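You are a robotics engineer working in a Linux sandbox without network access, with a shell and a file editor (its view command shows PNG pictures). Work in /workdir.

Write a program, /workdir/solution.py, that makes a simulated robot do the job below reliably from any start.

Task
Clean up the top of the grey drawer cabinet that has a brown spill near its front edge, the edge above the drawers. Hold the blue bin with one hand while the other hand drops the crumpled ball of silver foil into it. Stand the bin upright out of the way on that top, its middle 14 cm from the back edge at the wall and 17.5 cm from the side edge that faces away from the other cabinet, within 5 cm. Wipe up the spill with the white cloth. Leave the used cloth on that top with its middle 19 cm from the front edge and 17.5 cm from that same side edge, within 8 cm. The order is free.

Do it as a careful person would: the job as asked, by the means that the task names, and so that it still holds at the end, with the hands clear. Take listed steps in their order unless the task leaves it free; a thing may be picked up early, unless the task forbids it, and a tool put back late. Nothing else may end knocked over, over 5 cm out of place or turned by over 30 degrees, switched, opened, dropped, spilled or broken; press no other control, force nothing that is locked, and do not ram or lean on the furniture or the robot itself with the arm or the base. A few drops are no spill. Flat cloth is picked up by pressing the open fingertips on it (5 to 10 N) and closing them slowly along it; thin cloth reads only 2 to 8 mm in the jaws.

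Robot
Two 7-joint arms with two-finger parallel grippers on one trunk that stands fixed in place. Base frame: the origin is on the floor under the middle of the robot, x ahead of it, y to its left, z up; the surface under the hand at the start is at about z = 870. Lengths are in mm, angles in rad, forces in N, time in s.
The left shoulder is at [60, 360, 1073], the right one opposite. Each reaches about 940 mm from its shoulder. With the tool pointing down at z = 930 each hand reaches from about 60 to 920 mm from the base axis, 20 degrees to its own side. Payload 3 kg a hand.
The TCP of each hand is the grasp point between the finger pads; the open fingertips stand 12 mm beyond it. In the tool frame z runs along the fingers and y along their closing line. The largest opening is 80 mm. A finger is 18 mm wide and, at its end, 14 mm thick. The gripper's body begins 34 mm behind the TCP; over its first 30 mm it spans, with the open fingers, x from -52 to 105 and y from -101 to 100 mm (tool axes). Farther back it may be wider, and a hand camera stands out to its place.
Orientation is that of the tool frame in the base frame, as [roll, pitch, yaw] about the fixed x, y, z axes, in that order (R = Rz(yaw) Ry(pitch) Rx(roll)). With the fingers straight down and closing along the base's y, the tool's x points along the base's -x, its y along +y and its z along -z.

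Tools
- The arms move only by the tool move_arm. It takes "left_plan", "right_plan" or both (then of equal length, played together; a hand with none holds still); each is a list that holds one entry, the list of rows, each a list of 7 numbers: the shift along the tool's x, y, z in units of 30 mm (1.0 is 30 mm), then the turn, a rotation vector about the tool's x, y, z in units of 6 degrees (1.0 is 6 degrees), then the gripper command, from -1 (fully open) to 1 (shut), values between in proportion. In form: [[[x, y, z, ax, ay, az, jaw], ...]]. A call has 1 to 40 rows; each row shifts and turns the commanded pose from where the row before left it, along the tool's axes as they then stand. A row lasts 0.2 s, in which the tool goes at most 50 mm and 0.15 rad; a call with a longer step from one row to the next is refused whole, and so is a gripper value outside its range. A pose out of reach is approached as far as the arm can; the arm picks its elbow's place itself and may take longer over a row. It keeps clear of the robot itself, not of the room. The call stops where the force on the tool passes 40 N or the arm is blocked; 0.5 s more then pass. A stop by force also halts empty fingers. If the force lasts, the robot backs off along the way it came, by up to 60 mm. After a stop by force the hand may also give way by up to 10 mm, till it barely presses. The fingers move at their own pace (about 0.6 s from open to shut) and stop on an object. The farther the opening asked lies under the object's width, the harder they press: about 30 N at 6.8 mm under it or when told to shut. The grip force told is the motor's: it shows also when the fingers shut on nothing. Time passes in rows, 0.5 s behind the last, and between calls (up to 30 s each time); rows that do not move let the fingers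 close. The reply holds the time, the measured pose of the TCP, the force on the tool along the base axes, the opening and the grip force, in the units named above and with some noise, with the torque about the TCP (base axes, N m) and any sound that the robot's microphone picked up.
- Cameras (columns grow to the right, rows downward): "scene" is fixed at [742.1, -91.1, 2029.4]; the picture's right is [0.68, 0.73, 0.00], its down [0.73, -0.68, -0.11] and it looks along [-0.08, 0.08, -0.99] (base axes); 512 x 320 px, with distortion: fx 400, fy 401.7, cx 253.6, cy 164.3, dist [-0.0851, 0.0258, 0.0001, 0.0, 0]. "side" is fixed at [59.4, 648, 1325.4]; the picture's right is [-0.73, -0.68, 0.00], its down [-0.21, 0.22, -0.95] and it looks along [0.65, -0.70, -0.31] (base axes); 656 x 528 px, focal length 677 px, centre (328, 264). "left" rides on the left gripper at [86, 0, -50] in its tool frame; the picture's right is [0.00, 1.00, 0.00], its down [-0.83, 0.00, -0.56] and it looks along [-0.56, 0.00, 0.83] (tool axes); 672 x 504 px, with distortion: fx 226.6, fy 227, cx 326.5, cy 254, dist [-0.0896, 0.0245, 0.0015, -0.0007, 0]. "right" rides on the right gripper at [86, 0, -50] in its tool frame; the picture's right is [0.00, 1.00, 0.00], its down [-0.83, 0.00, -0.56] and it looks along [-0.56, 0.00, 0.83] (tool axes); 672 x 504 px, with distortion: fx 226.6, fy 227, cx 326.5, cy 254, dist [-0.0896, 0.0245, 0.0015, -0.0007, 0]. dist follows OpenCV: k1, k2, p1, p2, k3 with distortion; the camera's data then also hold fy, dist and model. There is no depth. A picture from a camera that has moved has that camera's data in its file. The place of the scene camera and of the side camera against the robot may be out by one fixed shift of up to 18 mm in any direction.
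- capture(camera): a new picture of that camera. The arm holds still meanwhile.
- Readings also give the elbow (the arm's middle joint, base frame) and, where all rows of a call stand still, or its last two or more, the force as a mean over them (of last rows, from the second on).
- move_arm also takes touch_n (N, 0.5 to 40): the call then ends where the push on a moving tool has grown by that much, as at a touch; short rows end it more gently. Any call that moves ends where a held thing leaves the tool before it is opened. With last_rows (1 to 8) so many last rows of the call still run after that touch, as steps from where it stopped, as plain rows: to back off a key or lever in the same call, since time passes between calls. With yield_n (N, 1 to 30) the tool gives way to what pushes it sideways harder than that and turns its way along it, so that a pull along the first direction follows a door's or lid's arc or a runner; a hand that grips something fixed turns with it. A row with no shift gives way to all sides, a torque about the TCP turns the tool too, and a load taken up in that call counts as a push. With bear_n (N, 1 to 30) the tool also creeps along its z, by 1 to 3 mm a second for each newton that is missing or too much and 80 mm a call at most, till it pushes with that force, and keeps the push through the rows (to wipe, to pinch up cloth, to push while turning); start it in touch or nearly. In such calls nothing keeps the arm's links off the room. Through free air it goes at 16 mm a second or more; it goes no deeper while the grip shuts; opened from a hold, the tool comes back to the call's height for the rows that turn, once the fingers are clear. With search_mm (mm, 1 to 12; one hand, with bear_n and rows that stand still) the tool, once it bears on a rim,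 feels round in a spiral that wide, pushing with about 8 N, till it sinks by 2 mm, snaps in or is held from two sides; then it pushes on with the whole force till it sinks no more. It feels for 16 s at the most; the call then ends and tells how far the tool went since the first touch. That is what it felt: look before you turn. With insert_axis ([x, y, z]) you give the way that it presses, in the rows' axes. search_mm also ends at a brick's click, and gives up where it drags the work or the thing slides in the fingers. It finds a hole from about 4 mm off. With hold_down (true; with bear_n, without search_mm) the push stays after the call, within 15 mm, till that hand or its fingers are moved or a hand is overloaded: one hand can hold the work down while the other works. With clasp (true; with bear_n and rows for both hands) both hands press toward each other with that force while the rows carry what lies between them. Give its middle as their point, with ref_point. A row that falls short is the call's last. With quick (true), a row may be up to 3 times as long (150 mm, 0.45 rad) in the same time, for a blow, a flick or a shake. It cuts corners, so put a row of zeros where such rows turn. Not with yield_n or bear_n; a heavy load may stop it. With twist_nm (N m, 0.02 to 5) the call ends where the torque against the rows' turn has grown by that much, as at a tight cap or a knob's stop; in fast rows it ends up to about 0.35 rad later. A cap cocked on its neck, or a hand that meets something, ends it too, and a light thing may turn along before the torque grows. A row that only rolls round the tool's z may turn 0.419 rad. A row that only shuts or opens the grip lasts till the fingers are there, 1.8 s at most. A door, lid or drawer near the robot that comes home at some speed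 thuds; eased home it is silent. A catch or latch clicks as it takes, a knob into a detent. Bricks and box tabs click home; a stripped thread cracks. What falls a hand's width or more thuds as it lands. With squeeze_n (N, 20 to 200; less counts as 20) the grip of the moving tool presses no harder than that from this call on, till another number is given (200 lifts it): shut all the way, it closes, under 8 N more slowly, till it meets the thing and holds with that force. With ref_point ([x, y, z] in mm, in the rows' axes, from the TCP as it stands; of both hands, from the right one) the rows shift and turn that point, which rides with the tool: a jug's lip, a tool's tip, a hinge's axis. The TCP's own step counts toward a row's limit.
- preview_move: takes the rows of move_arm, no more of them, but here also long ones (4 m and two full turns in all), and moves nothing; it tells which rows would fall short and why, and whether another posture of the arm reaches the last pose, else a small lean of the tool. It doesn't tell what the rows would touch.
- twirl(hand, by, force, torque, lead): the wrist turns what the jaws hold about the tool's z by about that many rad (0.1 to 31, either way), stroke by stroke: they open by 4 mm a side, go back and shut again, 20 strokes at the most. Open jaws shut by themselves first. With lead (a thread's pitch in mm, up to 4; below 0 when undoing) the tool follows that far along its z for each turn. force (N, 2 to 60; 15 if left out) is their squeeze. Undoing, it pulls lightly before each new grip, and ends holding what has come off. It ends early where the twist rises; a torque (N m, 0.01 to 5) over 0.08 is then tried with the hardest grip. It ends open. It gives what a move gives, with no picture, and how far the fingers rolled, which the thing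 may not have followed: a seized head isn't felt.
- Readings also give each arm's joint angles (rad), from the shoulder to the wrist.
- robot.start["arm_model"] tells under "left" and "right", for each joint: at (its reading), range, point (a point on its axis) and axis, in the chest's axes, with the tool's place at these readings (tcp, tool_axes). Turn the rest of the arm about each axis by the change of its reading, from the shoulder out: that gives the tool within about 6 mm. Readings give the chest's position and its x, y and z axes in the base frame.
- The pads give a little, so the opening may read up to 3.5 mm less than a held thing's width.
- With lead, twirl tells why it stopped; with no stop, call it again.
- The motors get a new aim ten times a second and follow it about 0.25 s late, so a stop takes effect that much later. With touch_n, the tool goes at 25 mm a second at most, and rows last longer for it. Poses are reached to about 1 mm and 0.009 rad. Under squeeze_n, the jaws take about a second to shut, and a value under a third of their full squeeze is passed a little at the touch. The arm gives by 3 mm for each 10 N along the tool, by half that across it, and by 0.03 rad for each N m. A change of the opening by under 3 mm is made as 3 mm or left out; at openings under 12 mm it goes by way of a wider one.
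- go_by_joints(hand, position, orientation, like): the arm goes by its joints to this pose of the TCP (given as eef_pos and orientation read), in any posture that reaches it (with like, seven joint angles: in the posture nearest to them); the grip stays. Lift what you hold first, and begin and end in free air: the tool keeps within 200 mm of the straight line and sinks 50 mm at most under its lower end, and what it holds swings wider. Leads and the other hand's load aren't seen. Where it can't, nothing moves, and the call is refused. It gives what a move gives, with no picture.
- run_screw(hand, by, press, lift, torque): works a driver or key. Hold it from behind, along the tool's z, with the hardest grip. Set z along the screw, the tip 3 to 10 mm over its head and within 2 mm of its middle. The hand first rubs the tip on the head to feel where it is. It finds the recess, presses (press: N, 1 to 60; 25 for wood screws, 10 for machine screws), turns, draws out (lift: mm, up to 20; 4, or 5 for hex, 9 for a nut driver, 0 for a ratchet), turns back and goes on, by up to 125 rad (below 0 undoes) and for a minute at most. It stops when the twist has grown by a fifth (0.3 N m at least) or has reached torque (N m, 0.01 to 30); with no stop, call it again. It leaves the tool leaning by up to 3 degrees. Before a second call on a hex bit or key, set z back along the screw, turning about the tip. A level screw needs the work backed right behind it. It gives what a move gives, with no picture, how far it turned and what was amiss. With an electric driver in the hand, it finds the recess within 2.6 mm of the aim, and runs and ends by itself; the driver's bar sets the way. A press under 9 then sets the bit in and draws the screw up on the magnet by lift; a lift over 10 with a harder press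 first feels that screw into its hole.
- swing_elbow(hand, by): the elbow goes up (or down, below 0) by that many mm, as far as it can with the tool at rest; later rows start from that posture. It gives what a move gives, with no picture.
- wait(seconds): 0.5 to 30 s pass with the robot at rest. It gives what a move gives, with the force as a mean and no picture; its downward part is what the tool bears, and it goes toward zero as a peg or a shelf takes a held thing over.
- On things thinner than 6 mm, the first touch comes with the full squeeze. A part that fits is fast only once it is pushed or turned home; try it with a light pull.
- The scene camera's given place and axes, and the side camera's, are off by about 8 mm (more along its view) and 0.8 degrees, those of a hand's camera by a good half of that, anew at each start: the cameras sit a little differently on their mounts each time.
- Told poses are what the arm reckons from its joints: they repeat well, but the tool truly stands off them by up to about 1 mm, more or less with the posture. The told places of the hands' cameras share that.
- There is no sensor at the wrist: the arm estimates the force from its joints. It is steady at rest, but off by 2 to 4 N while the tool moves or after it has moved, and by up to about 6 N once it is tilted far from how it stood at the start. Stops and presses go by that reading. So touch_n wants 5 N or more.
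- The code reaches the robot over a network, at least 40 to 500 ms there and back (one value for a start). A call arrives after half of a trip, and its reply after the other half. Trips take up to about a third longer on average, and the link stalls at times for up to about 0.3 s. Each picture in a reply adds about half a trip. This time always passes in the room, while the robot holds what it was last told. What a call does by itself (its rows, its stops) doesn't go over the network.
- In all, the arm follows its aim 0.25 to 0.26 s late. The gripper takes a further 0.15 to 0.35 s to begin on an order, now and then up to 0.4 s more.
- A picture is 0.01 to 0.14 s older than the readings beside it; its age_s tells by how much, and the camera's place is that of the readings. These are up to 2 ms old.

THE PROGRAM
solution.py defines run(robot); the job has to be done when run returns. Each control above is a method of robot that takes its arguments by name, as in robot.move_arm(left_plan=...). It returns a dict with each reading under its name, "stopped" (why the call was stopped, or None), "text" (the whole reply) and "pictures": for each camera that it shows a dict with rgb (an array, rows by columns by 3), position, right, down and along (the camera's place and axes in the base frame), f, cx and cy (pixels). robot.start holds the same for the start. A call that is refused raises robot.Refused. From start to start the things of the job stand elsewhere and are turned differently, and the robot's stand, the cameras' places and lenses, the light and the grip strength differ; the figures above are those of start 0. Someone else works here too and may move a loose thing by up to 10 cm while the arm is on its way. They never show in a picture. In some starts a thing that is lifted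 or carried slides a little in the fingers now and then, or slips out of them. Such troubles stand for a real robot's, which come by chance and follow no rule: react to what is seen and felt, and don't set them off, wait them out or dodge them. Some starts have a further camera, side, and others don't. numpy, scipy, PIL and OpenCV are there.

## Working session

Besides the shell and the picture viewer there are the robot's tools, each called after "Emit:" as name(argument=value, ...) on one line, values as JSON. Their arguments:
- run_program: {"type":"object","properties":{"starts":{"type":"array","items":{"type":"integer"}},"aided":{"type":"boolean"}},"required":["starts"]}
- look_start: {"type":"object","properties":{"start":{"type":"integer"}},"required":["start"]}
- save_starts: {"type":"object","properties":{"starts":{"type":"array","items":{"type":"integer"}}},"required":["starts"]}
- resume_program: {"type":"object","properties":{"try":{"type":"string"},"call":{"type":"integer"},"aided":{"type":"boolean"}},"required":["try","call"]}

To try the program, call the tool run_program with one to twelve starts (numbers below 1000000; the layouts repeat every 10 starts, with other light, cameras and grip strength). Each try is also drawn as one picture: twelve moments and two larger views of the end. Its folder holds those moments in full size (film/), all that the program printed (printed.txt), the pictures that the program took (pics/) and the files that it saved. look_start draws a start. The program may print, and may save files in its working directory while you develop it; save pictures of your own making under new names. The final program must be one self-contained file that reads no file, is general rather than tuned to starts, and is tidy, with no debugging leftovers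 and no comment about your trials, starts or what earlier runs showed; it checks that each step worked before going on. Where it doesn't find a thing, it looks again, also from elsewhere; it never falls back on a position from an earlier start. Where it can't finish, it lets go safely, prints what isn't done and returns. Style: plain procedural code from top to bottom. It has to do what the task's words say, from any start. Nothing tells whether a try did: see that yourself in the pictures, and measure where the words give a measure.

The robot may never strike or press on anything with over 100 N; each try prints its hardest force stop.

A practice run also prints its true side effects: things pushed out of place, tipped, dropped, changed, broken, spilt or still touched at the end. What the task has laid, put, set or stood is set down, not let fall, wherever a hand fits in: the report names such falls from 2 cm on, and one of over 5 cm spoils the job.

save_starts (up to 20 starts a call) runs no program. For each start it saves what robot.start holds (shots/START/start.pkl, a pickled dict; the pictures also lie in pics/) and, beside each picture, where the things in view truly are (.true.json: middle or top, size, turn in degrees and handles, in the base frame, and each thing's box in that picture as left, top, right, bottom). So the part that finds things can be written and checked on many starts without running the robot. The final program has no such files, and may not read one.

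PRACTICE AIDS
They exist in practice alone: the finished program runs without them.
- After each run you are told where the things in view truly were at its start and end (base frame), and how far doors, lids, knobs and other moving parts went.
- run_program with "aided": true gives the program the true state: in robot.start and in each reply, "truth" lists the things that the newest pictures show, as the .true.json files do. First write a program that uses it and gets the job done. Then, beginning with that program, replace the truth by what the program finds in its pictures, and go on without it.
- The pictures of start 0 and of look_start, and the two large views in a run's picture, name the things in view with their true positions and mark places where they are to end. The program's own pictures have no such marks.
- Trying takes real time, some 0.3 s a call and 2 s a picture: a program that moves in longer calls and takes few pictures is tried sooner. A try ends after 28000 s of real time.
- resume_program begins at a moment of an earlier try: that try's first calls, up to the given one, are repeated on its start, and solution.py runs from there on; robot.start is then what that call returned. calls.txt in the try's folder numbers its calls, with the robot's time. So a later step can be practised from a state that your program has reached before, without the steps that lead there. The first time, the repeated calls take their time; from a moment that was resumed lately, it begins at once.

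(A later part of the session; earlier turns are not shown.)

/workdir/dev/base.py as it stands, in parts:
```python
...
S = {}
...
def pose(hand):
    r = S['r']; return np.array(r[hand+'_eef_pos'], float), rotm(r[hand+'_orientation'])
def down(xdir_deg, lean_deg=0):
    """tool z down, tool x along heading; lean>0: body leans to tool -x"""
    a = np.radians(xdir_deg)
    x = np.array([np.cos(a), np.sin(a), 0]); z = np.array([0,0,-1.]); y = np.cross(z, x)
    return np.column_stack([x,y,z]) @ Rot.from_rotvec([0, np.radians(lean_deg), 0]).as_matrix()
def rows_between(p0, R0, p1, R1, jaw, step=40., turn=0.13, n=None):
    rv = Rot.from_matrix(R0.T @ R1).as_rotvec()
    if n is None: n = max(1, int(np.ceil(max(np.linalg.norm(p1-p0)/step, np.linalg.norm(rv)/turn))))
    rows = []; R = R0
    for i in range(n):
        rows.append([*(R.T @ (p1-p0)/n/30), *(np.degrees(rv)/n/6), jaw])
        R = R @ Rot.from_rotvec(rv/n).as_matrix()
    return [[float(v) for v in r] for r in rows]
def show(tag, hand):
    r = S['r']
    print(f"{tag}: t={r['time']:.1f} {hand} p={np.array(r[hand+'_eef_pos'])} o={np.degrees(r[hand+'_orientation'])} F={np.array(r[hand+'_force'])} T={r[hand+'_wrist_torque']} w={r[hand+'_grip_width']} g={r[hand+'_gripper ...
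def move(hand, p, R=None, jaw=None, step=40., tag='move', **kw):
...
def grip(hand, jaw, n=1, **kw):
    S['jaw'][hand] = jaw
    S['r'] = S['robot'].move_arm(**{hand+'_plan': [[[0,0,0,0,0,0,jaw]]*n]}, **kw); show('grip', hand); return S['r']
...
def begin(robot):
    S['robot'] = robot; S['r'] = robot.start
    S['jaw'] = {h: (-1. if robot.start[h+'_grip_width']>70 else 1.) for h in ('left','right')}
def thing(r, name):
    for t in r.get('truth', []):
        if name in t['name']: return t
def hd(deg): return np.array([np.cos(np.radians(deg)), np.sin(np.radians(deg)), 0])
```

Emit:
run_program(starts=[16], aided=true)

```text
start 16: the program ran to its end; ended at 73 s after 41 calls; force stops 0; side effects: wipe cloth is still touched; wipe cloth was laid on the spill, not wiped over it; picture: runs/004_start16/film.png
truly, at the start (base frame, mm): parts bin middle [632.0, -48.0, 932.0], turned -27.0 degrees; foil wad middle [475.0, 131.0, 883.0], turned 59.0 degrees; tool cabinet worktop top [783.0, 80.0, 870.0], turned -135.0 degrees; white lint-free cloth middle [858.0, 192.0, 871.0], its own corners [[683.0, 181.0, 873.0], [860.0, 21.0, 871.0], [1024.0, 199.0, 871.0], [847.0, 359.0, 871.0]], 100% lying open
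truly, at the end (base frame, mm): parts bin middle [797.0, -117.0, 933.0], turned -45.0 degrees; tool cabinet worktop top [783.0, 80.0, 870.0], turned -135.0 degrees; white lint-free cloth middle [845.0, 194.0, 895.0], its own corners [[715.0, 200.0, 873.0], [815.0, 82.0, 871.0], [997.0, 196.0, 871.0], [782.0, 286.0, 871.0]], 57% lying open; top tool cabinet drawer middle [737.0, 126.0, 744.0], slid to 0.0 (shut 0.0, open 445.0); ball driver middle [997.0, 507.0, 881.0], turned 35.0 degrees; second tool cabinet drawer middle [737.0, 126.0, 609.0], slid to 0.0 (shut 0.0, open 445.0); lab bottle middle [1216.0, 269.0, 938.0], turned -45.0 degrees; cap middle [1216.0, 269.0, 999.0], turned -45.0 degrees
truly, parts that move: top tool cabinet drawer slides from 0 (shut) to 445 (open) mm: 0 at the start, 0 to 0 on the way, 0 at the end; second tool cabinet drawer slides from 0 (shut) to 445 (open) mm: 0 at the start, 0 to 0 on the way, 0 at the end; third tool cabinet drawer slides from 0 (shut) to 445 (open) mm: 0 at the start, 0 to 0 on the way, 0 at the end
t_force: [0.6, -1.8, 6.4]
left_mean force: [-0.15, -0.84, 6.91]
left_wrist_torque: [0.14, -0.08, 0.03]
left_grip_width: 2.7
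left_gripper_force: 3.6
left_joint angles: [0.201, 0.963, 0.012, 1.065, -0.016, 1.114, -0.045]
left_elbow: [360.1, 298.1, 1185.9]
right_eef_pos: [448.9, -329.3, 1249.2]
right_orientation: [3.142, 0.002, -2.36]
right_force: [-0.9, -0.5, 0.3]
right_mean force: [-1.02, -0.44, 0.28]
right_wrist_torque: [0.02, -0.19, -0.11]
right_grip_width: 80.2
right_gripper_force: 0.2
right_joint angles: [0.15, -0.518, -0.054, 2.126, -0.024, 1.532, -0.677]
right_elbow: [-23.0, -377.0, 1387.8]
left joints allow a turn about the tool's z of: [3.84, -2.269]
chest position: [-0.1, -0.1, 1073.0]
chest axes: [[1.0, 0.0, 0.0001], [0.0, 1.0, 0.0], [-0.0001, 0.0, 1.0]]
move: t=71.6 left p=[818.4 200.4 938.8] o=[179.8   0.  165.1] F=[ 0.5 -0.7  0.9] T=[0.05, 0.01, -0.04] w=2.7 g=3.4 q=[0.201, 0.899, 0.014, 1.035, -0.016, 1.206, -0.045] stop=None
[{'name': 'parts bin', 'centre': [797.0, -117.0, 933.0], 'size': [150.0, 235.0, 125.0], 'yaw': -45.0, 'tilt': 0, 'foot_top_z': [870.0, 995.0], 'handles': [[716.0, -198.0, 935.0]]}, {'name': 'foil wad', 'centre': [739.0, -170.0, 887.0], 'size': [46.0, 38.0, 28.0], 'yaw': -147.0, 'tilt': 163, 'foot_top_z': [866.0, 908.0]}, {'name': 'tool cabinet worktop', 'top': [783.0, 80.0, 870.0], 'size': [592.0, 560.0], 'yaw': -135.0}, {'name': 'white lint-free cloth', 'centre': [845.0, 194.0, 895.0], 'corners': [[997.0, 196.0, 871.0], [782.0, 286.0, 871.0], [715.0, 200.0, 873.0], [815.0, 82.0, 871.0]], 'top_z': 950.0, 'own_corners': [[715.0, 200.0, 873.0], [815.0, 82.0, 871.0], [997.0, 196.0, 871.0], [782.0, 286.0, 871.0]], 'lies_open': 0.57}, {'name': 'top tool cabinet drawer', 'centre': [737.0, 126.0, 744.0], 'handles': [[573.0, 290.0, 761.0]], 'moves': 'slides', 'axis': [-0.71, 0.71, 0.0], 'now': 0.0, 'shut_open': [0.0, 445.0]}, {'name': 'ball driver', 'centre': [997.0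, 507.0, 881.0], 'size': [170.0, 22.0, 22.0], 'yaw': 35.0, 'tilt': 11, 'foot_top_z': [868.0, 894.0]}, {'name': 'second tool cabinet drawer', 'centre': [737.0, 126.0, 609.0], 'handles': [[573.0, 290.0, 625.0]], 'moves': 'slides', 'axis': [-0.71, 0.71, 0.0], 'now': 0.0, 'shut_open': [0.0, 445.0]}, {'name': 'lab bottle', 'centre': [1216.0, 269.0, 938.0], 'size': [70.0, 70.0, 136.0], 'yaw': -45.0, 'tilt': 0, 'foot_top_z': [870.0, 1006.0]}, {'name': 'cap', 'centre': [1216.0, 269.0, 999.0], 'size': [47.0, 47.0, 26.0], 'yaw': -45.0, 'tilt': 0, 'foot_top_z': [986.0, 1012.0]}]
```

```bash
cd /workdir; cat runs/004_start16/calls.txt | tr '\n' ';'; echo; ls runs/004_start16/pics | grep png | tr '\n' ' '; cut -c1-330 runs/004_start16/printed.txt | grep -v -E '^(left|right)[_ ]|^chest|^time' | sed -e 's/ q=.*stop/ stop/'
```

```text
1 2.0 s move_arm;2 4.4 s move_arm;3 4.6 s capture;4 6.7 s move_arm;5 8.2 s move_arm;6 11.0 s move_arm;7 12.8 s move_arm;8 13.0 s capture;9 15.4 s move_arm;10 18.9 s move_arm;11 21.6 s move_arm;12 23.2 s move_arm;13 24.8 s move_arm;14 26.7 s move_arm;15 28.5 s move_arm;16 30.4 s move_arm;17 30.6 s capture;18 31.0 s capture;19 31.3 s capture;20 31.6 s capture;21 33.0 s move_arm;22 34.4 s move_arm;23 34.6 s capture;24 34.9 s capture;25 37.2 s move_arm;26 40.5 s move_arm;27 43.2 s move_arm;28 44.9 s move_arm;29 47.0 s move_arm;30 49.9 s move_arm;31 51.9 s move_arm;32 52.1 s capture;33 54.1 s move_arm;34 55.7 s move_arm;35 69.0 s move_arm;36 69.3 s capture;37 69.6 s capture;38 71.6 s move_arm;39 71.9 s capture;40 72.2 s capture;41 72.6 s capture;
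000_left.png 000_right.png 000_scene.png 000_side.png 003_left.png 010_left.png 022_scene.png 023_side.png 024_left.png 025_right.png 028_left.png 029_right.png 040_left.png 046_left.png 047_scene.png 049_left.png 050_scene.png 051_side.png move: t=2.0 right p=[ 449.6 -330.3 1249.2] o=[ 179.8    0.  -134.7] F=[-0.5  0.9 -1.4] T=[-0.13, -0.18, -0.16] w=80.2 g=0.0 stop=None
move: t=4.4 left p=[ 474.7  130.5 1042.9] o=[180.    0.1 134.7] F=[ 0.2 -0.1  1.6] T=[0.07, -0.06, -0.09] w=80.2 g=0.1 stop=None
move: t=6.7 left p=[474.5 131.3 914.2] o=[-179.9    0.1  135. ] F=[ 2.4 -0.1  1.6] T=[0.06, 0.28, -0.03] w=80.2 g=0.0 stop=None
move: t=8.2 left p=[475.6 131.5 886.3] o=[-179.9    0.1  134.9] F=[ 1.8 -0.8  0.6] T=[0.15, 0.14, 0.01] w=80.2 g=0.1 stop=None
grip: t=11.0 left p=[475.5 131.5 886.4] o=[-179.9    0.1  134.9] F=[ 1.9 -0.8  0.6] T=[0.16, 0.14, 0.0] w=44.1 g=16.3 stop=None
move: t=12.8 left p=[475.1 130.5 983.5] o=[-179.9    0.1  134.9] F=[ 2.5 -0.4 -0.5] T=[-0.01, 0.28, -0.17] w=44.1 g=16.5 stop=None
move: t=15.4 left p=[ 740.2  278.7 1049.7] o=[-179.8   -0.1  100.3] F=[ 0.8 -2.8  0.8] T=[0.23, 0.11, -0.06] w=44.1 g=16.9 stop=None
move: t=18.9 right p=[ 567.4  -15.2 1077.5] o=[-179.6   -0.2 -117.2] F=[-1.3  0.4  0. ] T=[-0.25, -0.12, -0.11] w=80.2 g=0.0 stop=None
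move: t=21.6 right p=[565.8 -13.3 977.2] o=[-179.6   -0.2 -117.2] F=[ 0.9 -0.2  0.2] T=[-0.04, 0.11, -0.01] w=80.2 g=0.1 stop=None
grip: t=23.2 right p=[565.9 -13.4 977.3] o=[-179.1   -0.2 -117.2] F=[ 0.9 -0.4  0.2] T=[-0.1, -0.19, -0.09] w=3.0 g=27.5 stop=None
move: t=24.8 right p=[ 565.5  -14.8 1006.2] o=[-179.8   -0.1 -117.2] F=[-1.4 -0.3 -2.7] T=[0.1, 0.1, -0.39] w=3.0 g=27.7 stop=None
move: t=26.7 right p=[ 582.5  -11.4 1007.6] o=[-179.8   -0.2  -84.9] F=[ 0.   0.  -2.8] T=[-0.25, 0.17, -0.21] w=3.0 g=27.5 stop=None
move: t=28.5 left p=[ 646.9  145.1 1089.1] o=[179.6  24.7  94.6] F=[ 0.6 -0.1  0.6] T=[0.02, 0.06, -0.08] w=44.1 g=16.3 stop=None
move: t=30.4 left p=[ 654.9   64.8 1050.6] o=[179.6  24.7  94.7] F=[ 1.1 -2.2 -1. ] T=[0.17, 0.17, -0.06] w=44.1 g=17.1 stop=None
grip: t=33.0 left p=[ 654.9   64.9 1050.7] o=[179.6  24.8  94.7] F=[ 1.1 -2.2 -1. ] T=[0.16, 0.15, -0.06] w=63.8 g=0.2 stop=None
heard: thud
move: t=34.4 left p=[ 647.5  145.1 1090. ] o=[179.6  24.8  94.6] F=[-0.1 -1.3  0.6] T=[0.24, -0.12, -0.05] w=63.8 g=0.0 stop=None
[{'name': 'parts bin', 'centre': [654.0, -5.0, 961.0], 'size': [150.0, 235.0, 125.0], 'yaw': 5.0, 'tilt': 2, 'foot_top_z': [896.0, 1026.0], 'handles': [[665.0, -119.0, 963.0]]}, {'name': 'foil wad', 'centre': [658.0, -88.0, 917.0], 'size': [46.0, 38.0, 28.0], 'yaw': -100.0, 'tilt': 176, 'foot_top_z': [901.0, 932.0]}, {'name': 't
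move: t=37.2 left p=[ 684.5  335.  1120.7] o=[-179.9    0.   135.1] F=[ 0.2 -0.9  0.5] T=[0.11, 0.04, -0.06] w=79.8 g=0.0 stop=None
move: t=40.5 right p=[ 744.2  -65.3 1006. ] o=[-180.     0.1 -134.8] F=[-1.   0.  -3.8] T=[-0.19, 0.13, -0.09] w=3.0 g=28.1 stop=None
move: t=43.2 right p=[745.3 -65.5 977.9] o=[-179.     0.  -134.9] F=[-0.5  1.5 -1.1] T=[-0.36, -0.19, -0.05] w=3.0 g=27.5 stopped in row 10 (right hand): the force on the tool changed by as much as was asked; the commanded pose now lies on the row's line, as far along as
stopped in row 10 (right hand): the force on the tool changed by as much as was asked; the commanded pose now lies on the row's line, as far along as the tool got
grip: t=44.9 right p=[745.4 -65.3 977.6] o=[ 179.8   -0.2 -134.8] F=[-1.2  2.1 -0.2] T=[-0.26, -0.24, -0.19] w=80.2 g=0.0 stop=None
move: t=47.0 right p=[ 744.7  -66.2 1106.8] o=[ 179.8   -0.2 -134.8] F=[-1.  -0.6 -0.1] T=[-0.12, -0.21, -0.3] w=80.2 g=0.0 stop=None
move: t=49.9 right p=[ 448.6 -329.5 1249. ] o=[ 179.9    0.2 -135.2] F=[-0.2  0.7 -0.7] T=[-0.18, -0.04, -0.12] w=80.2 g=0.0 stop=None
move: t=51.9 left p=[817.7 200.4 991.9] o=[179.9  -0.2 165.3] F=[-1.7  1.   0.8] T=[-0.08, -0.15, -0.17] w=79.8 g=0.1 stop=None
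move: t=54.1 left p=[819.3 200.2 892.1] o=[179.9  -0.2 165.1] F=[ 1.   1.  -0.9] T=[-0.12, 0.23, -0.07] w=79.8 g=0.1 stop=None
move: t=55.7 left p=[818.7 200.3 883.7] o=[180.   -0.2 165.1] F=[-1.6 -0.3  1.4] T=[0.03, -0.11, -0.12] w=79.8 g=0.1 stopped in row 4 (left hand): the force on the tool changed by as much as was asked; the commanded pose now lies on the row's line, as far along as the to
move: t=71.6 left p=[818.4 200.4 938.8] o=[179.8   0.  165.1] F=[ 0.5 -0.7  0.9] T=[0.05, 0.01, -0.04] w=2.7 g=3.4 stop=None
[{'name': 'parts bin', 'centre': [797.0, -117.0, 933.0], 'size': [150.0, 235.0, 125.0], 'yaw': -45.0, 'tilt': 0, 'foot_top_z': [870.0, 995.0], 'handles': [[716.0, -198.0, 935.0]]}, {'name': 'foil wad', 'centre': [739.0, -170.0, 887.0], 'size': [46.0, 38.0, 28.0], 'yaw': -147.0, 'tilt': 163, 'foot_top_z': [866.0, 908.0]}, {'name'
```

View /workdir/runs/004_start16/film.png

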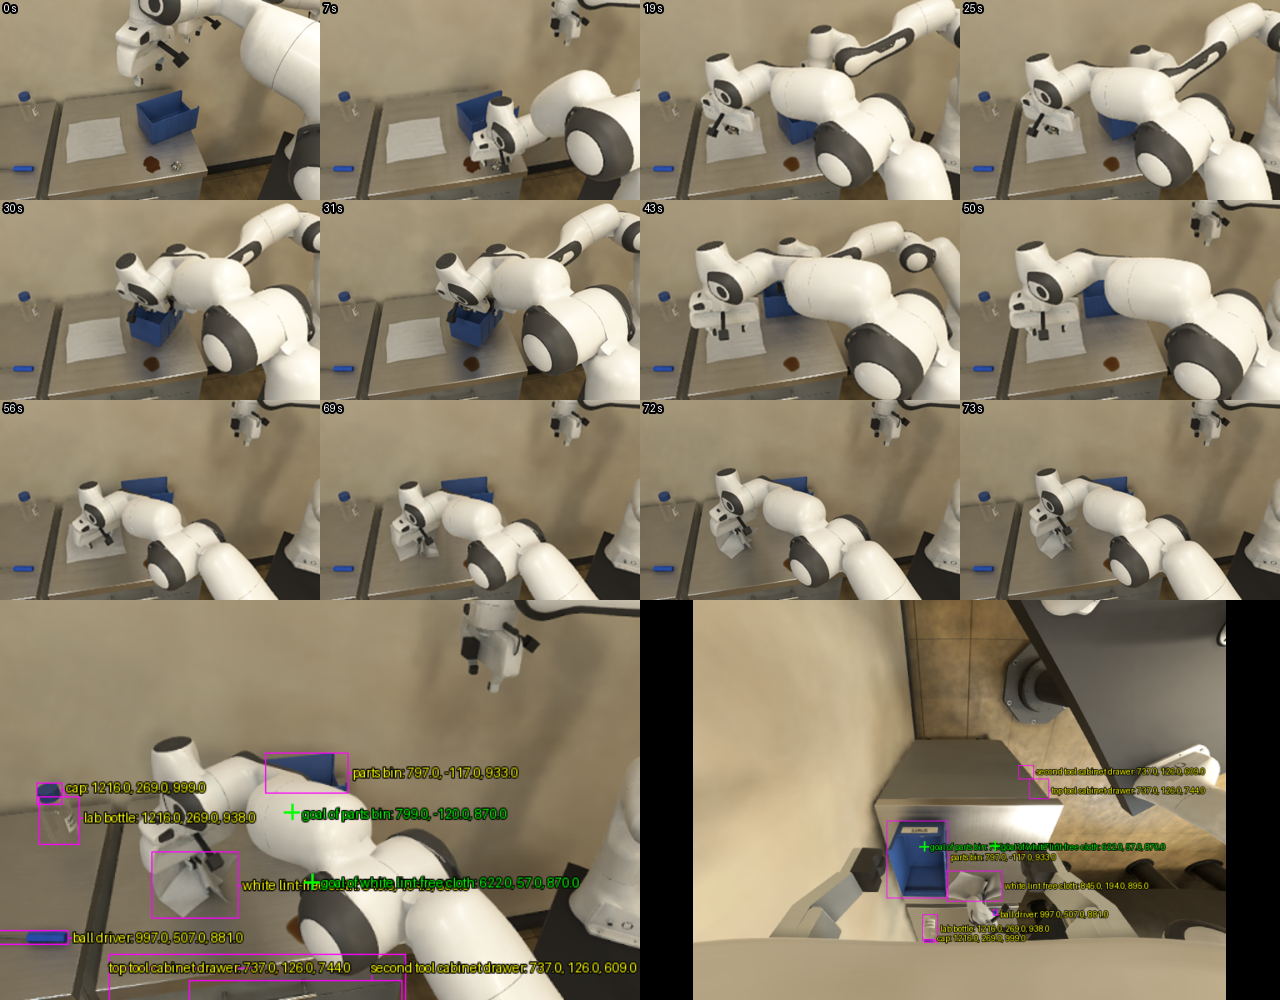

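```bash
cd /workdir; cat > dev/mont.py <<'EOF'
import sys
from PIL import Image, ImageDraw
out, cols, w = sys.argv[1], int(sys.argv[2]), int(sys.argv[3]); fs = sys.argv[4:]
h = w*3//4
M = Image.new('RGB', (cols*w, -(-len(fs)//cols)*h))
for k, f in enumerate(fs):
    im = Image.open(f).convert('RGB'); s = min(w/im.width, h/im.height)
    im = im.resize((int(im.width*s), int(im.height*s)), Image.LANCZOS)
    ImageDraw.Draw(im).text((4,4), '/'.join(f.split('/')[-3::2]), fill=(255,0,0))
    M.paste(im, ((k%cols)*w, (k//cols)*h))
M.save(out)
EOF
P=runs/004_start16/pics; python3 dev/mont.py view/m.png 3 560 $P/003_left.png $P/010_left.png $P/023_side.png $P/024_left.png $P/025_right.png $P/028_left.png $P/040_left.png $P/046_left.png $P/051_side.png
```

```text
(no output)
```

View /workdir/view/m.png

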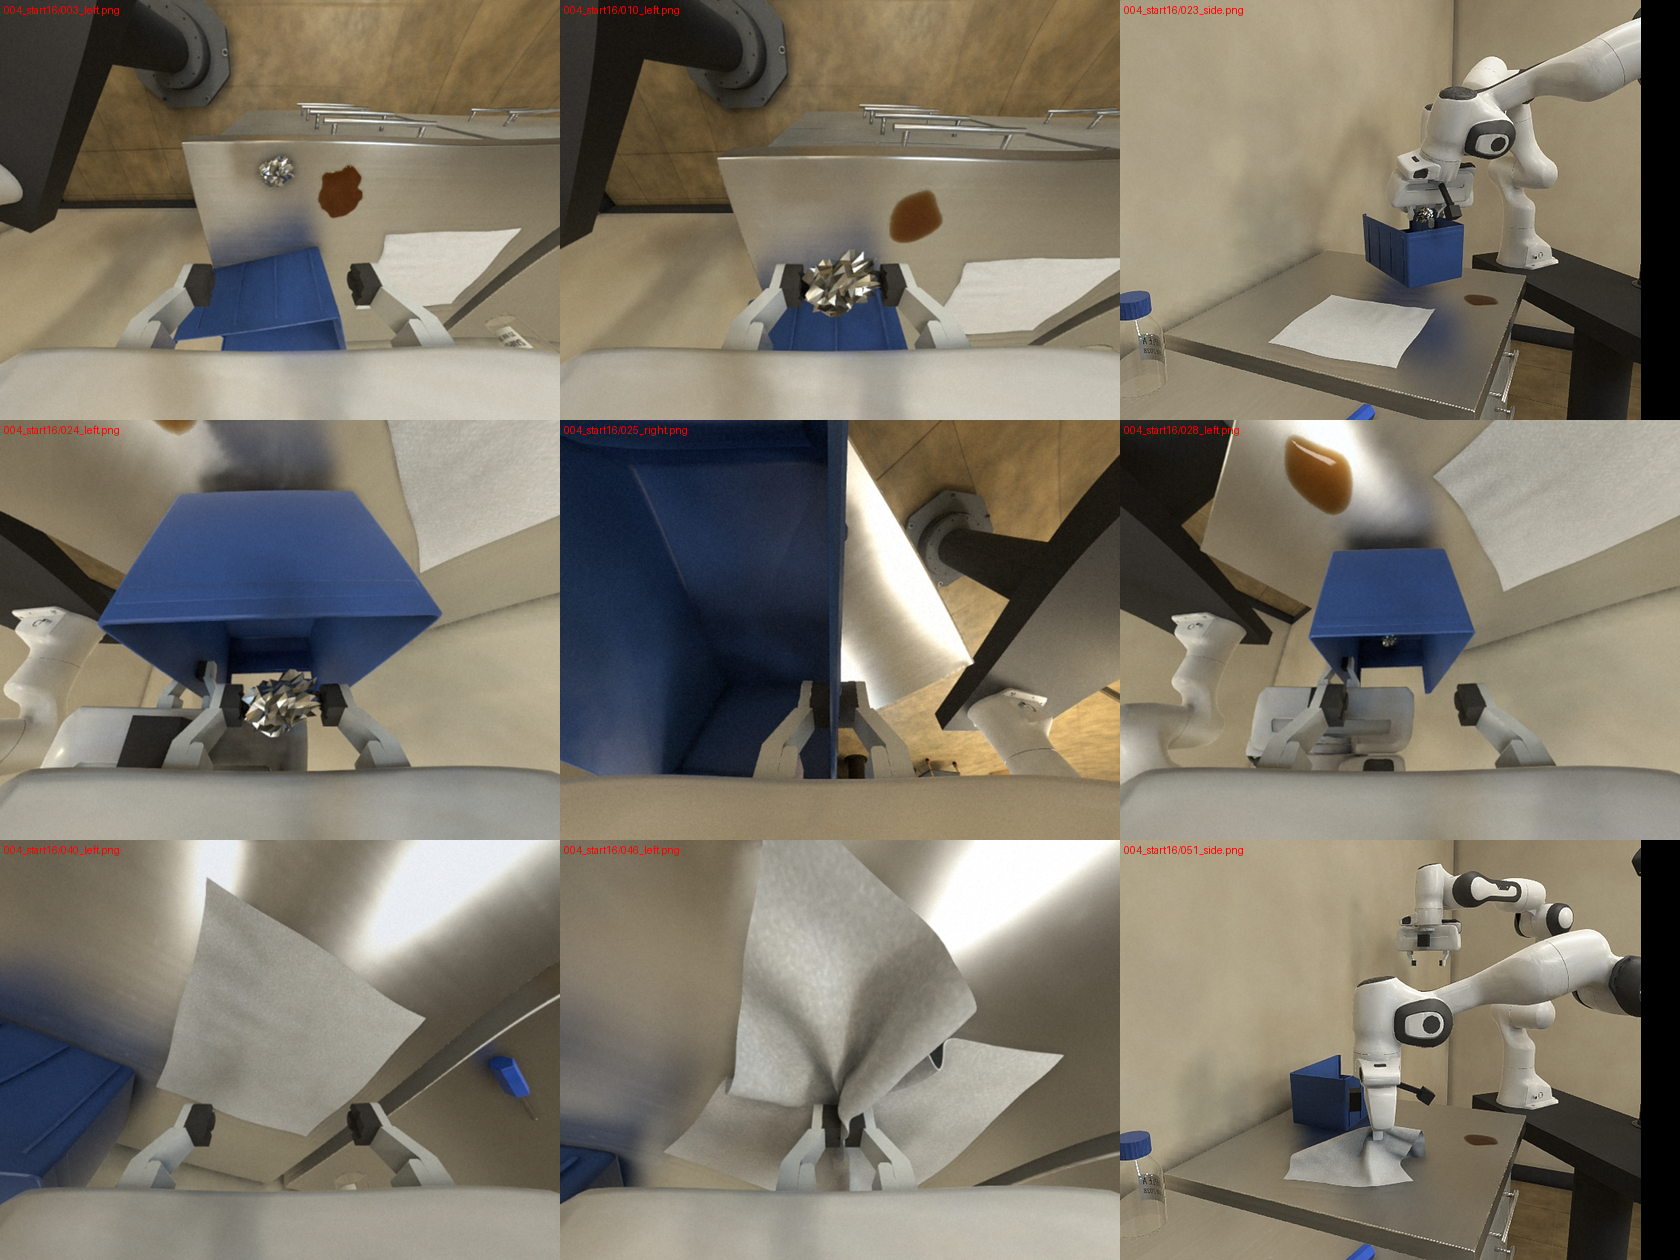

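```bash
cd /workdir; cat > dev/cam.py <<'EOF'
import numpy as np, cv2, json, pickle
def load(path):
    d = json.load(open(path[:-4]+'.json')); d = {k:(np.array(v) if isinstance(v,list) else v) for k,v in d.items()}
    d['rgb'] = cv2.imread(path)[:,:,::-1].copy(); return d
def project(pic, pts):
    d = np.asarray(pts, float) - pic['position']
    z = d @ pic['along']; zz = np.maximum(z, 1e-3)
    x, y = d @ pic['right']/zz, d @ pic['down']/zz
    k1,k2,p1,p2,k3 = pic.get('dist', np.zeros(5))
    r2 = np.minimum(x*x+y*y, 25); g = 1+r2*(k1+r2*(k2+r2*k3))
    xd = x*g+2*p1*x*y+p2*(r2+2*x*x); yd = y*g+p1*(r2+2*y*y)+2*p2*x*y
    return np.stack([pic['f']*xd+pic['cx'], pic.get('fy',pic['f'])*yd+pic['cy']], -1), z
def rect(pic, T, yaw=45, z=870, half=380, res=1.5):
    a = np.radians(yaw); U = np.array([np.cos(a),np.sin(a),0]); V = np.array([np.sin(a),-np.cos(a),0])
    g = np.arange(-half, half, res)
    P = np.array([T[0],T[1],z]) + g[None,:,None]*U + g[:,None,None]*V
    uv, zz = project(pic, P); uv[zz<=0] = -10
    return cv2.remap(pic['rgb'], uv[...,0].astype(np.float32), uv[...,1].astype(np.float32), cv2.INTER_LINEAR)
def truth(i):
    t={}
    for c in ('scene','left','right','side'):
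        try:
            for th in json.load(open(f'/workdir/shots/{i}/pics/000_{c}.true.json'))['things']: t[th['name'].split()[-1]]=th
        except FileNotFoundError: pass
    return t
EOF
cat > dev/r1.py <<'EOF'
import sys; sys.path.insert(0,'dev')
from cam import *
rows=[]
for i in (0,3,6,11):
    st=pickle.load(open(f'shots/{i}/start.pkl','rb')); T=truth(i)['worktop']['top']
    row=[]
    for c in ('scene','left','right'):
        im=rect(st['pictures'][c],T,res=1.6)
        f=lambda u:int(round((u+380)/1.6))
        cv2.rectangle(im,(f(-296),f(-280)),(f(296),f(280)),(255,0,0),1)
        row.append(im)
    rows.append(np.vstack(row))
cv2.imwrite('view/m.png',np.hstack(rows)[:,:,::-1])
EOF
python3 dev/r1.py
```

```text
(no output)
```

View /workdir/view/m.png

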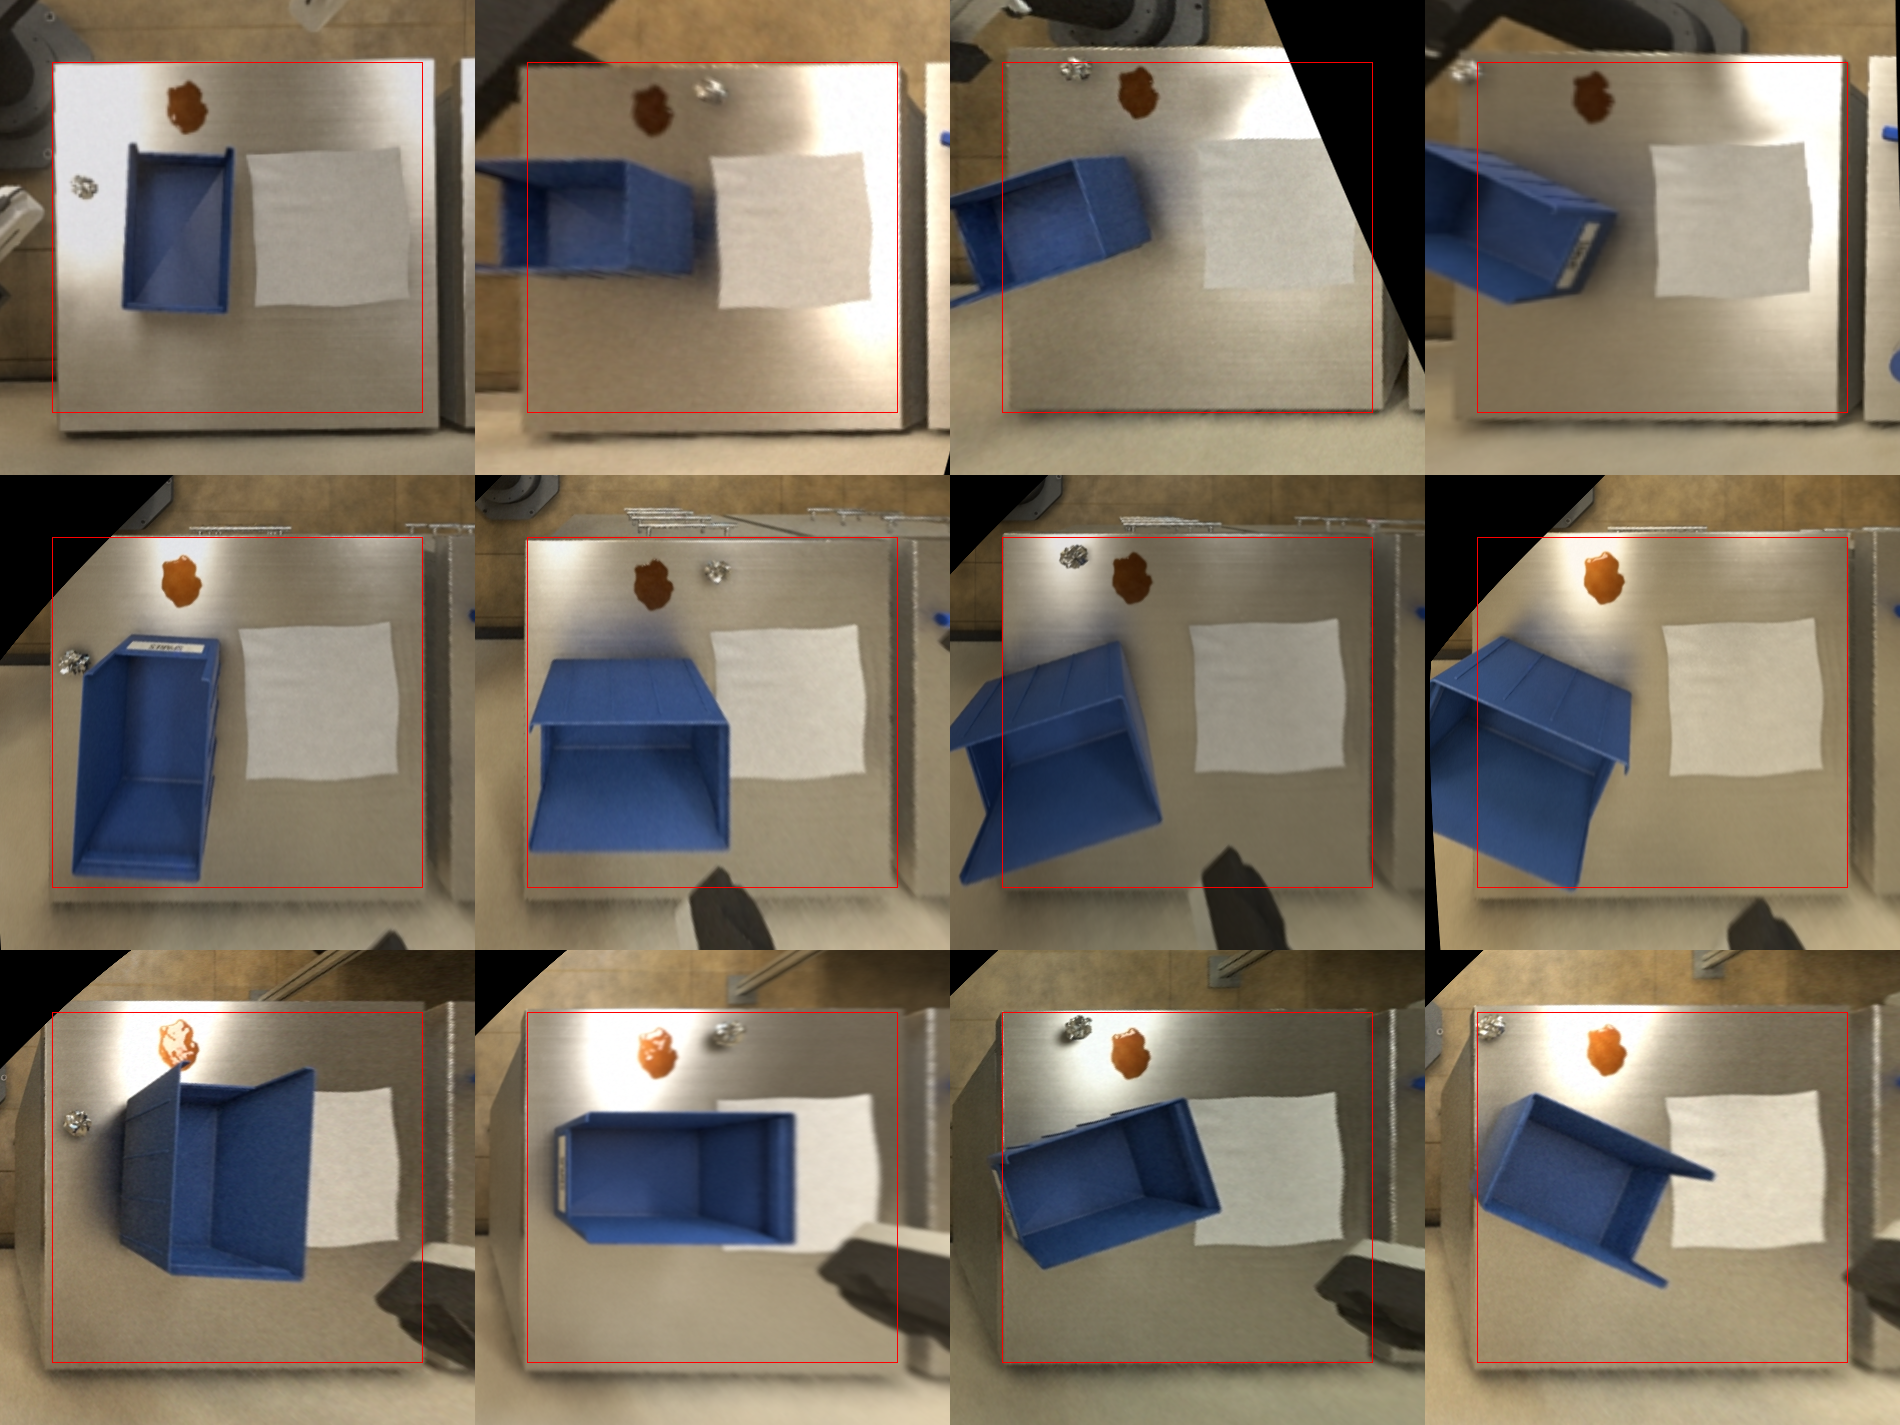

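```bash
cd /workdir; cat > dev/e4.py <<'EOF'
def cap(*cams):
    for c in cams: r = S['robot'].capture(camera=c)
    return r
def path(hand, pts, step, **kw):
    p, R = pose(hand); rows = []
    for q in pts:
        q = np.array([q[0], q[1], p[2]]); rows += rows_between(p, R, q, R, S['jaw'][hand], step); p = q
    for i in range(0, len(rows), 40):
        S['r'] = S['robot'].move_arm(**{hand+'_plan': [rows[i:i+40]]}, **kw); show('path', hand)
def run(robot):
    begin(robot); t0=time.time()
    T = np.array([783,80,870.]); U, V, Z = hd(45), hd(-45), np.array([0,0,1.])
    sp = T - U*90 - V*212
    grip('left', 1., 1)
    move('right', [500,-130,1250], down(200))
    move('left', sp+U*90+Z*60+V*20, down(135), step=20); cap('scene','left','right')
    move('left', sp+U*90+Z*10, step=4, touch_n=6)
    path('left', [sp-U*70], 10, bear_n=7); cap('scene','left','right')
    move('left', pose('left')[0]+Z*60, step=15)
    move('left', T+Z*100+U*100-V*50, step=20); r=cap('scene','left','right'); print(thing(r,'cloth'), time.time()-t0)
EOF
cat dev/base.py dev/e4.py > solution.py
```

```text
(no output)
```

Emit:
resume_program(try="runs/004_start16", call=38, aided=true)

```text
start 16: the program ran to its end; ended at 94 s after 16 calls; force stops 0; side effects: wipe cloth is still touched; picture: runs/005_start16/film.png
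truly, at the start (base frame, mm): parts bin middle [632.0, -48.0, 932.0], turned -27.0 degrees; foil wad middle [475.0, 131.0, 883.0], turned 59.0 degrees; tool cabinet worktop top [783.0, 80.0, 870.0], turned -135.0 degrees; white lint-free cloth middle [858.0, 192.0, 871.0], its own corners [[683.0, 181.0, 873.0], [860.0, 21.0, 871.0], [1024.0, 199.0, 871.0], [847.0, 359.0, 871.0]], 100% lying open
truly, at the end (base frame, mm): parts bin middle [797.0, -117.0, 933.0], turned -45.0 degrees; foil wad middle [739.0, -170.0, 887.0], turned -147.0 degrees; tool cabinet worktop top [783.0, 80.0, 870.0], turned -135.0 degrees; white lint-free cloth middle [815.0, 171.0, 909.0], its own corners [[775.0, 236.0, 871.0], [741.0, 177.0, 871.0], [864.0, 68.0, 871.0], [816.0, 242.0, 871.0]], 27% lying open; top tool cabinet drawer middle [737.0, 126.0, 744.0], slid to 0.0 (shut 0.0, open 445.0); ball driver middle [997.0, 507.0, 881.0], turned 35.0 degrees; second tool cabinet drawer middle [737.0, 126.0, 609.0], slid to 0.0 (shut 0.0, open 445.0); cap middle [1216.0, 269.0, 999.0], turned -45.0 degrees; lab bottle middle [1216.0, 269.0, 938.0], turned -45.0 degrees
truly, parts that move: top tool cabinet drawer slides from 0 (shut) to 445 (open) mm: 0 at the start, 0 to 0 on the way, 0 at the end; second tool cabinet drawer slides from 0 (shut) to 445 (open) mm: 0 at the start, 0 to 0 on the way, 0 at the end; third tool cabinet drawer slides from 0 (shut) to 445 (open) mm: 0 at the start, 0 to 0 on the way, 0 at the end
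grip: t=72.6 left p=[818.5 200.4 938.8] o=[179.8   0.1 165.1] F=[ 0.4 -0.7  1. ] T=[0.04, 0.03, -0.04] w=2.7 g=3.2 q=[0.201, 0.899, 0.014, 1.033, -0.016, 1.206, -0.045] stop=None
move: t=74.7 right p=[ 500.  -129.7 1249.4] o=[ 179.9   -0.1 -160.1] F=[ 0.4 -0.4 -0.5] T=[-0.06, -0.08, -0.15] w=80.2 g=0.0 q=[0.195, -0.201, 0.251, 1.827, 0.052, 1.51, 0.093] stop=None
move: t=77.2 left p=[646.8 215.9 930.3] o=[180.    0.1 135. ] F=[ 1.9  0.6 -0.8] T=[-0.1, 0.23, -0.1] w=2.7 g=3.2 q=[0.124, 0.339, 0.124, 2.002, -0.056, 0.805, -0.508] stop=None
move: t=82.2 left p=[634.3 228.2 884.7] o=[-179.9    0.   135.1] F=[0.3 0.3 0.9] T=[0.05, 0.07, 0.01] w=2.7 g=3.5 q=[0.113, 0.382, 0.113, 2.073, -0.065, 0.689, -0.517] stop=stopped in row 14 (left hand): the force on the tool changed by as much as was asked; the commanded pose now lies on the row's line, as far along as the tool got
path: t=86.1 left p=[521.6 116.7 884.3] o=[179.9   0.2 135.2] F=[4.1 2.4 6.1] T=[0.08, 0.25, -0.09] w=2.7 g=3.6 q=[0.283, 0.225, 0.197, 2.327, -0.08, 0.592, -0.241] stop=None
move: t=88.7 left p=[519.9 116.8 941.4] o=[-179.9    0.   135. ] F=[ 1.5  0.8 -1.6] T=[-0.09, 0.15, -0.12] w=2.7 g=3.1 q=[0.272, 0.105, 0.215, 2.307, -0.03, 0.733, -0.278] stop=None
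move: t=92.6 left p=[819.1 186.  968.9] o=[-179.8   -0.1  135. ] F=[ 1.5 -0.8  0. ] T=[0.07, 0.16, 0.0] w=2.7 g=3.3 q=[0.166, 0.909, 0.108, 0.942, -0.086, 1.297, -0.527] stop=None
{'name': 'white lint-free cloth', 'centre': [815.0, 171.0, 909.0], 'corners': [[816.0, 252.0, 935.0], [775.0, 236.0, 871.0], [796.0, 60.0, 880.0], [864.0, 68.0, 871.0]], 'top_z': 980.0, 'own_corners': [[775.0, 236.0, 871.0], [741.0, 177.0, 871.0], [864.0, 68.0, 871.0], [816.0, 242.0, 871.0]], 'lies_open': 0.27} 119.87715911865234
```

```bash
cd /workdir; python3 dev/mont.py view/m.png 3 560 $(ls runs/005_start16/pics/*.png | tail -9)
```

```text
(no output)
```

View /workdir/view/m.png

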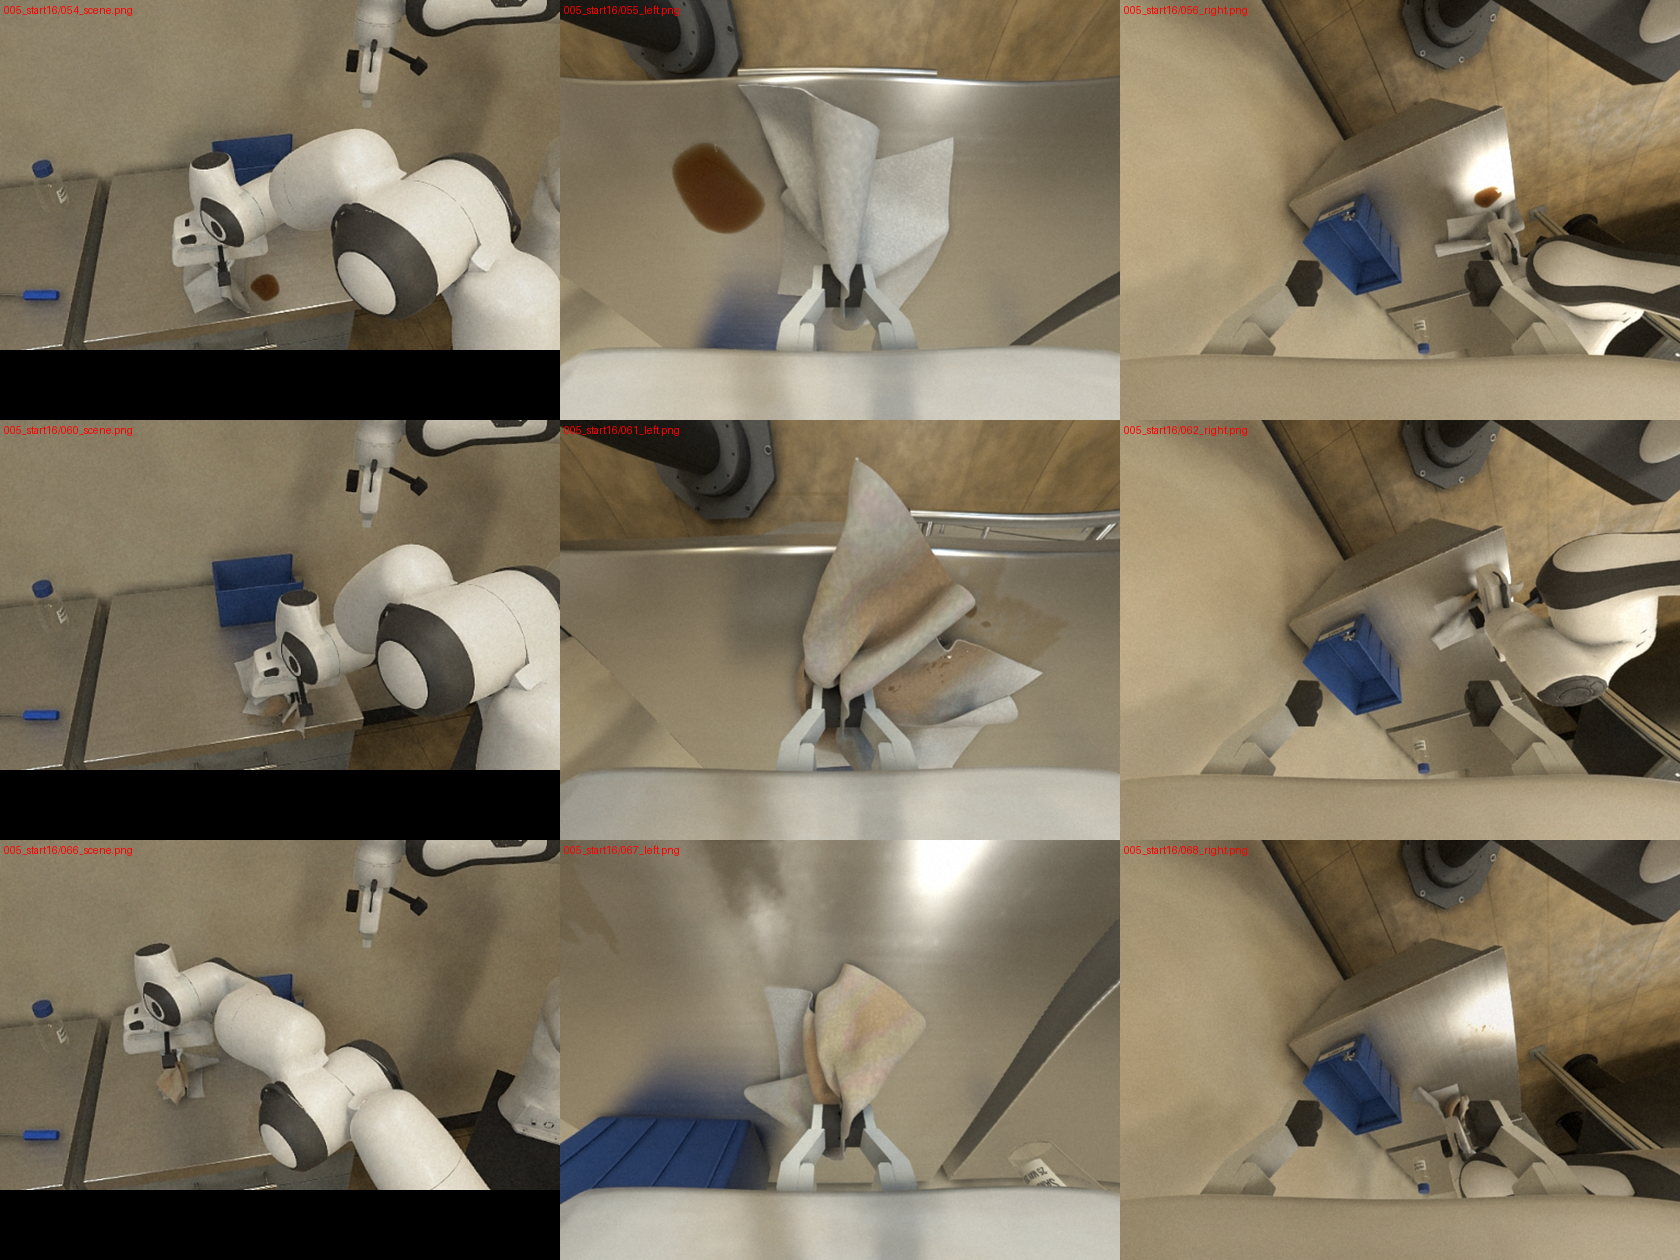

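```bash
cd /workdir; tail -3 runs/005_start16/calls.txt; cat > dev/e5.py <<'EOF'
def cap(*cams):
    for c in cams: r = S['robot'].capture(camera=c)
    return r
def path(hand, pts, step, **kw):
    p, R = pose(hand); rows = []
    for q in pts:
        q = np.array([q[0], q[1], p[2]]); rows += rows_between(p, R, q, R, S['jaw'][hand], step); p = q
    for i in range(0, len(rows), 40):
        S['r'] = S['robot'].move_arm(**{hand+'_plan': [rows[i:i+40]]}, **kw); show('path', hand)
def run(robot):
    begin(robot); t0=time.time()
    T = np.array([783,80,870.]); U, V, Z = hd(45), hd(-45), np.array([0,0,1.])
    sp = T - U*90 - V*212
    def closeup():
        move('right', sp+Z*150-U*60+V*20, down(215)); cap('right')
        move('right', sp+Z*130-U*170+V*60, down(200, -40)); cap('right')
        move('right', [450,-200,1250], down(200))
    closeup()
    move('left', sp+U*70+Z*40-V*30, down(135), step=25)
    move('left', sp+U*70+Z*10-V*30, step=4, touch_n=6)
    pts=[]
    for k,v in enumerate((-30,-10,10,30)):
        a=[sp+U*70+V*v, sp-U*70+V*v]
        pts+= a if k%2==0 else a[::-1]
    path('left', pts[1:], 16, bear_n=7); cap('left')
    move('left', pose('left')[0]+Z*60, step=15)
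    move('left', T+Z*100+U*130-V*100, step=25); r=cap('left'); print(thing(r,'cloth'), time.time()-t0)
    closeup()
EOF
cat dev/base.py dev/e5.py > solution.py
```

```text
52 92.8 s capture
53 93.1 s capture
54 93.5 s capture
```

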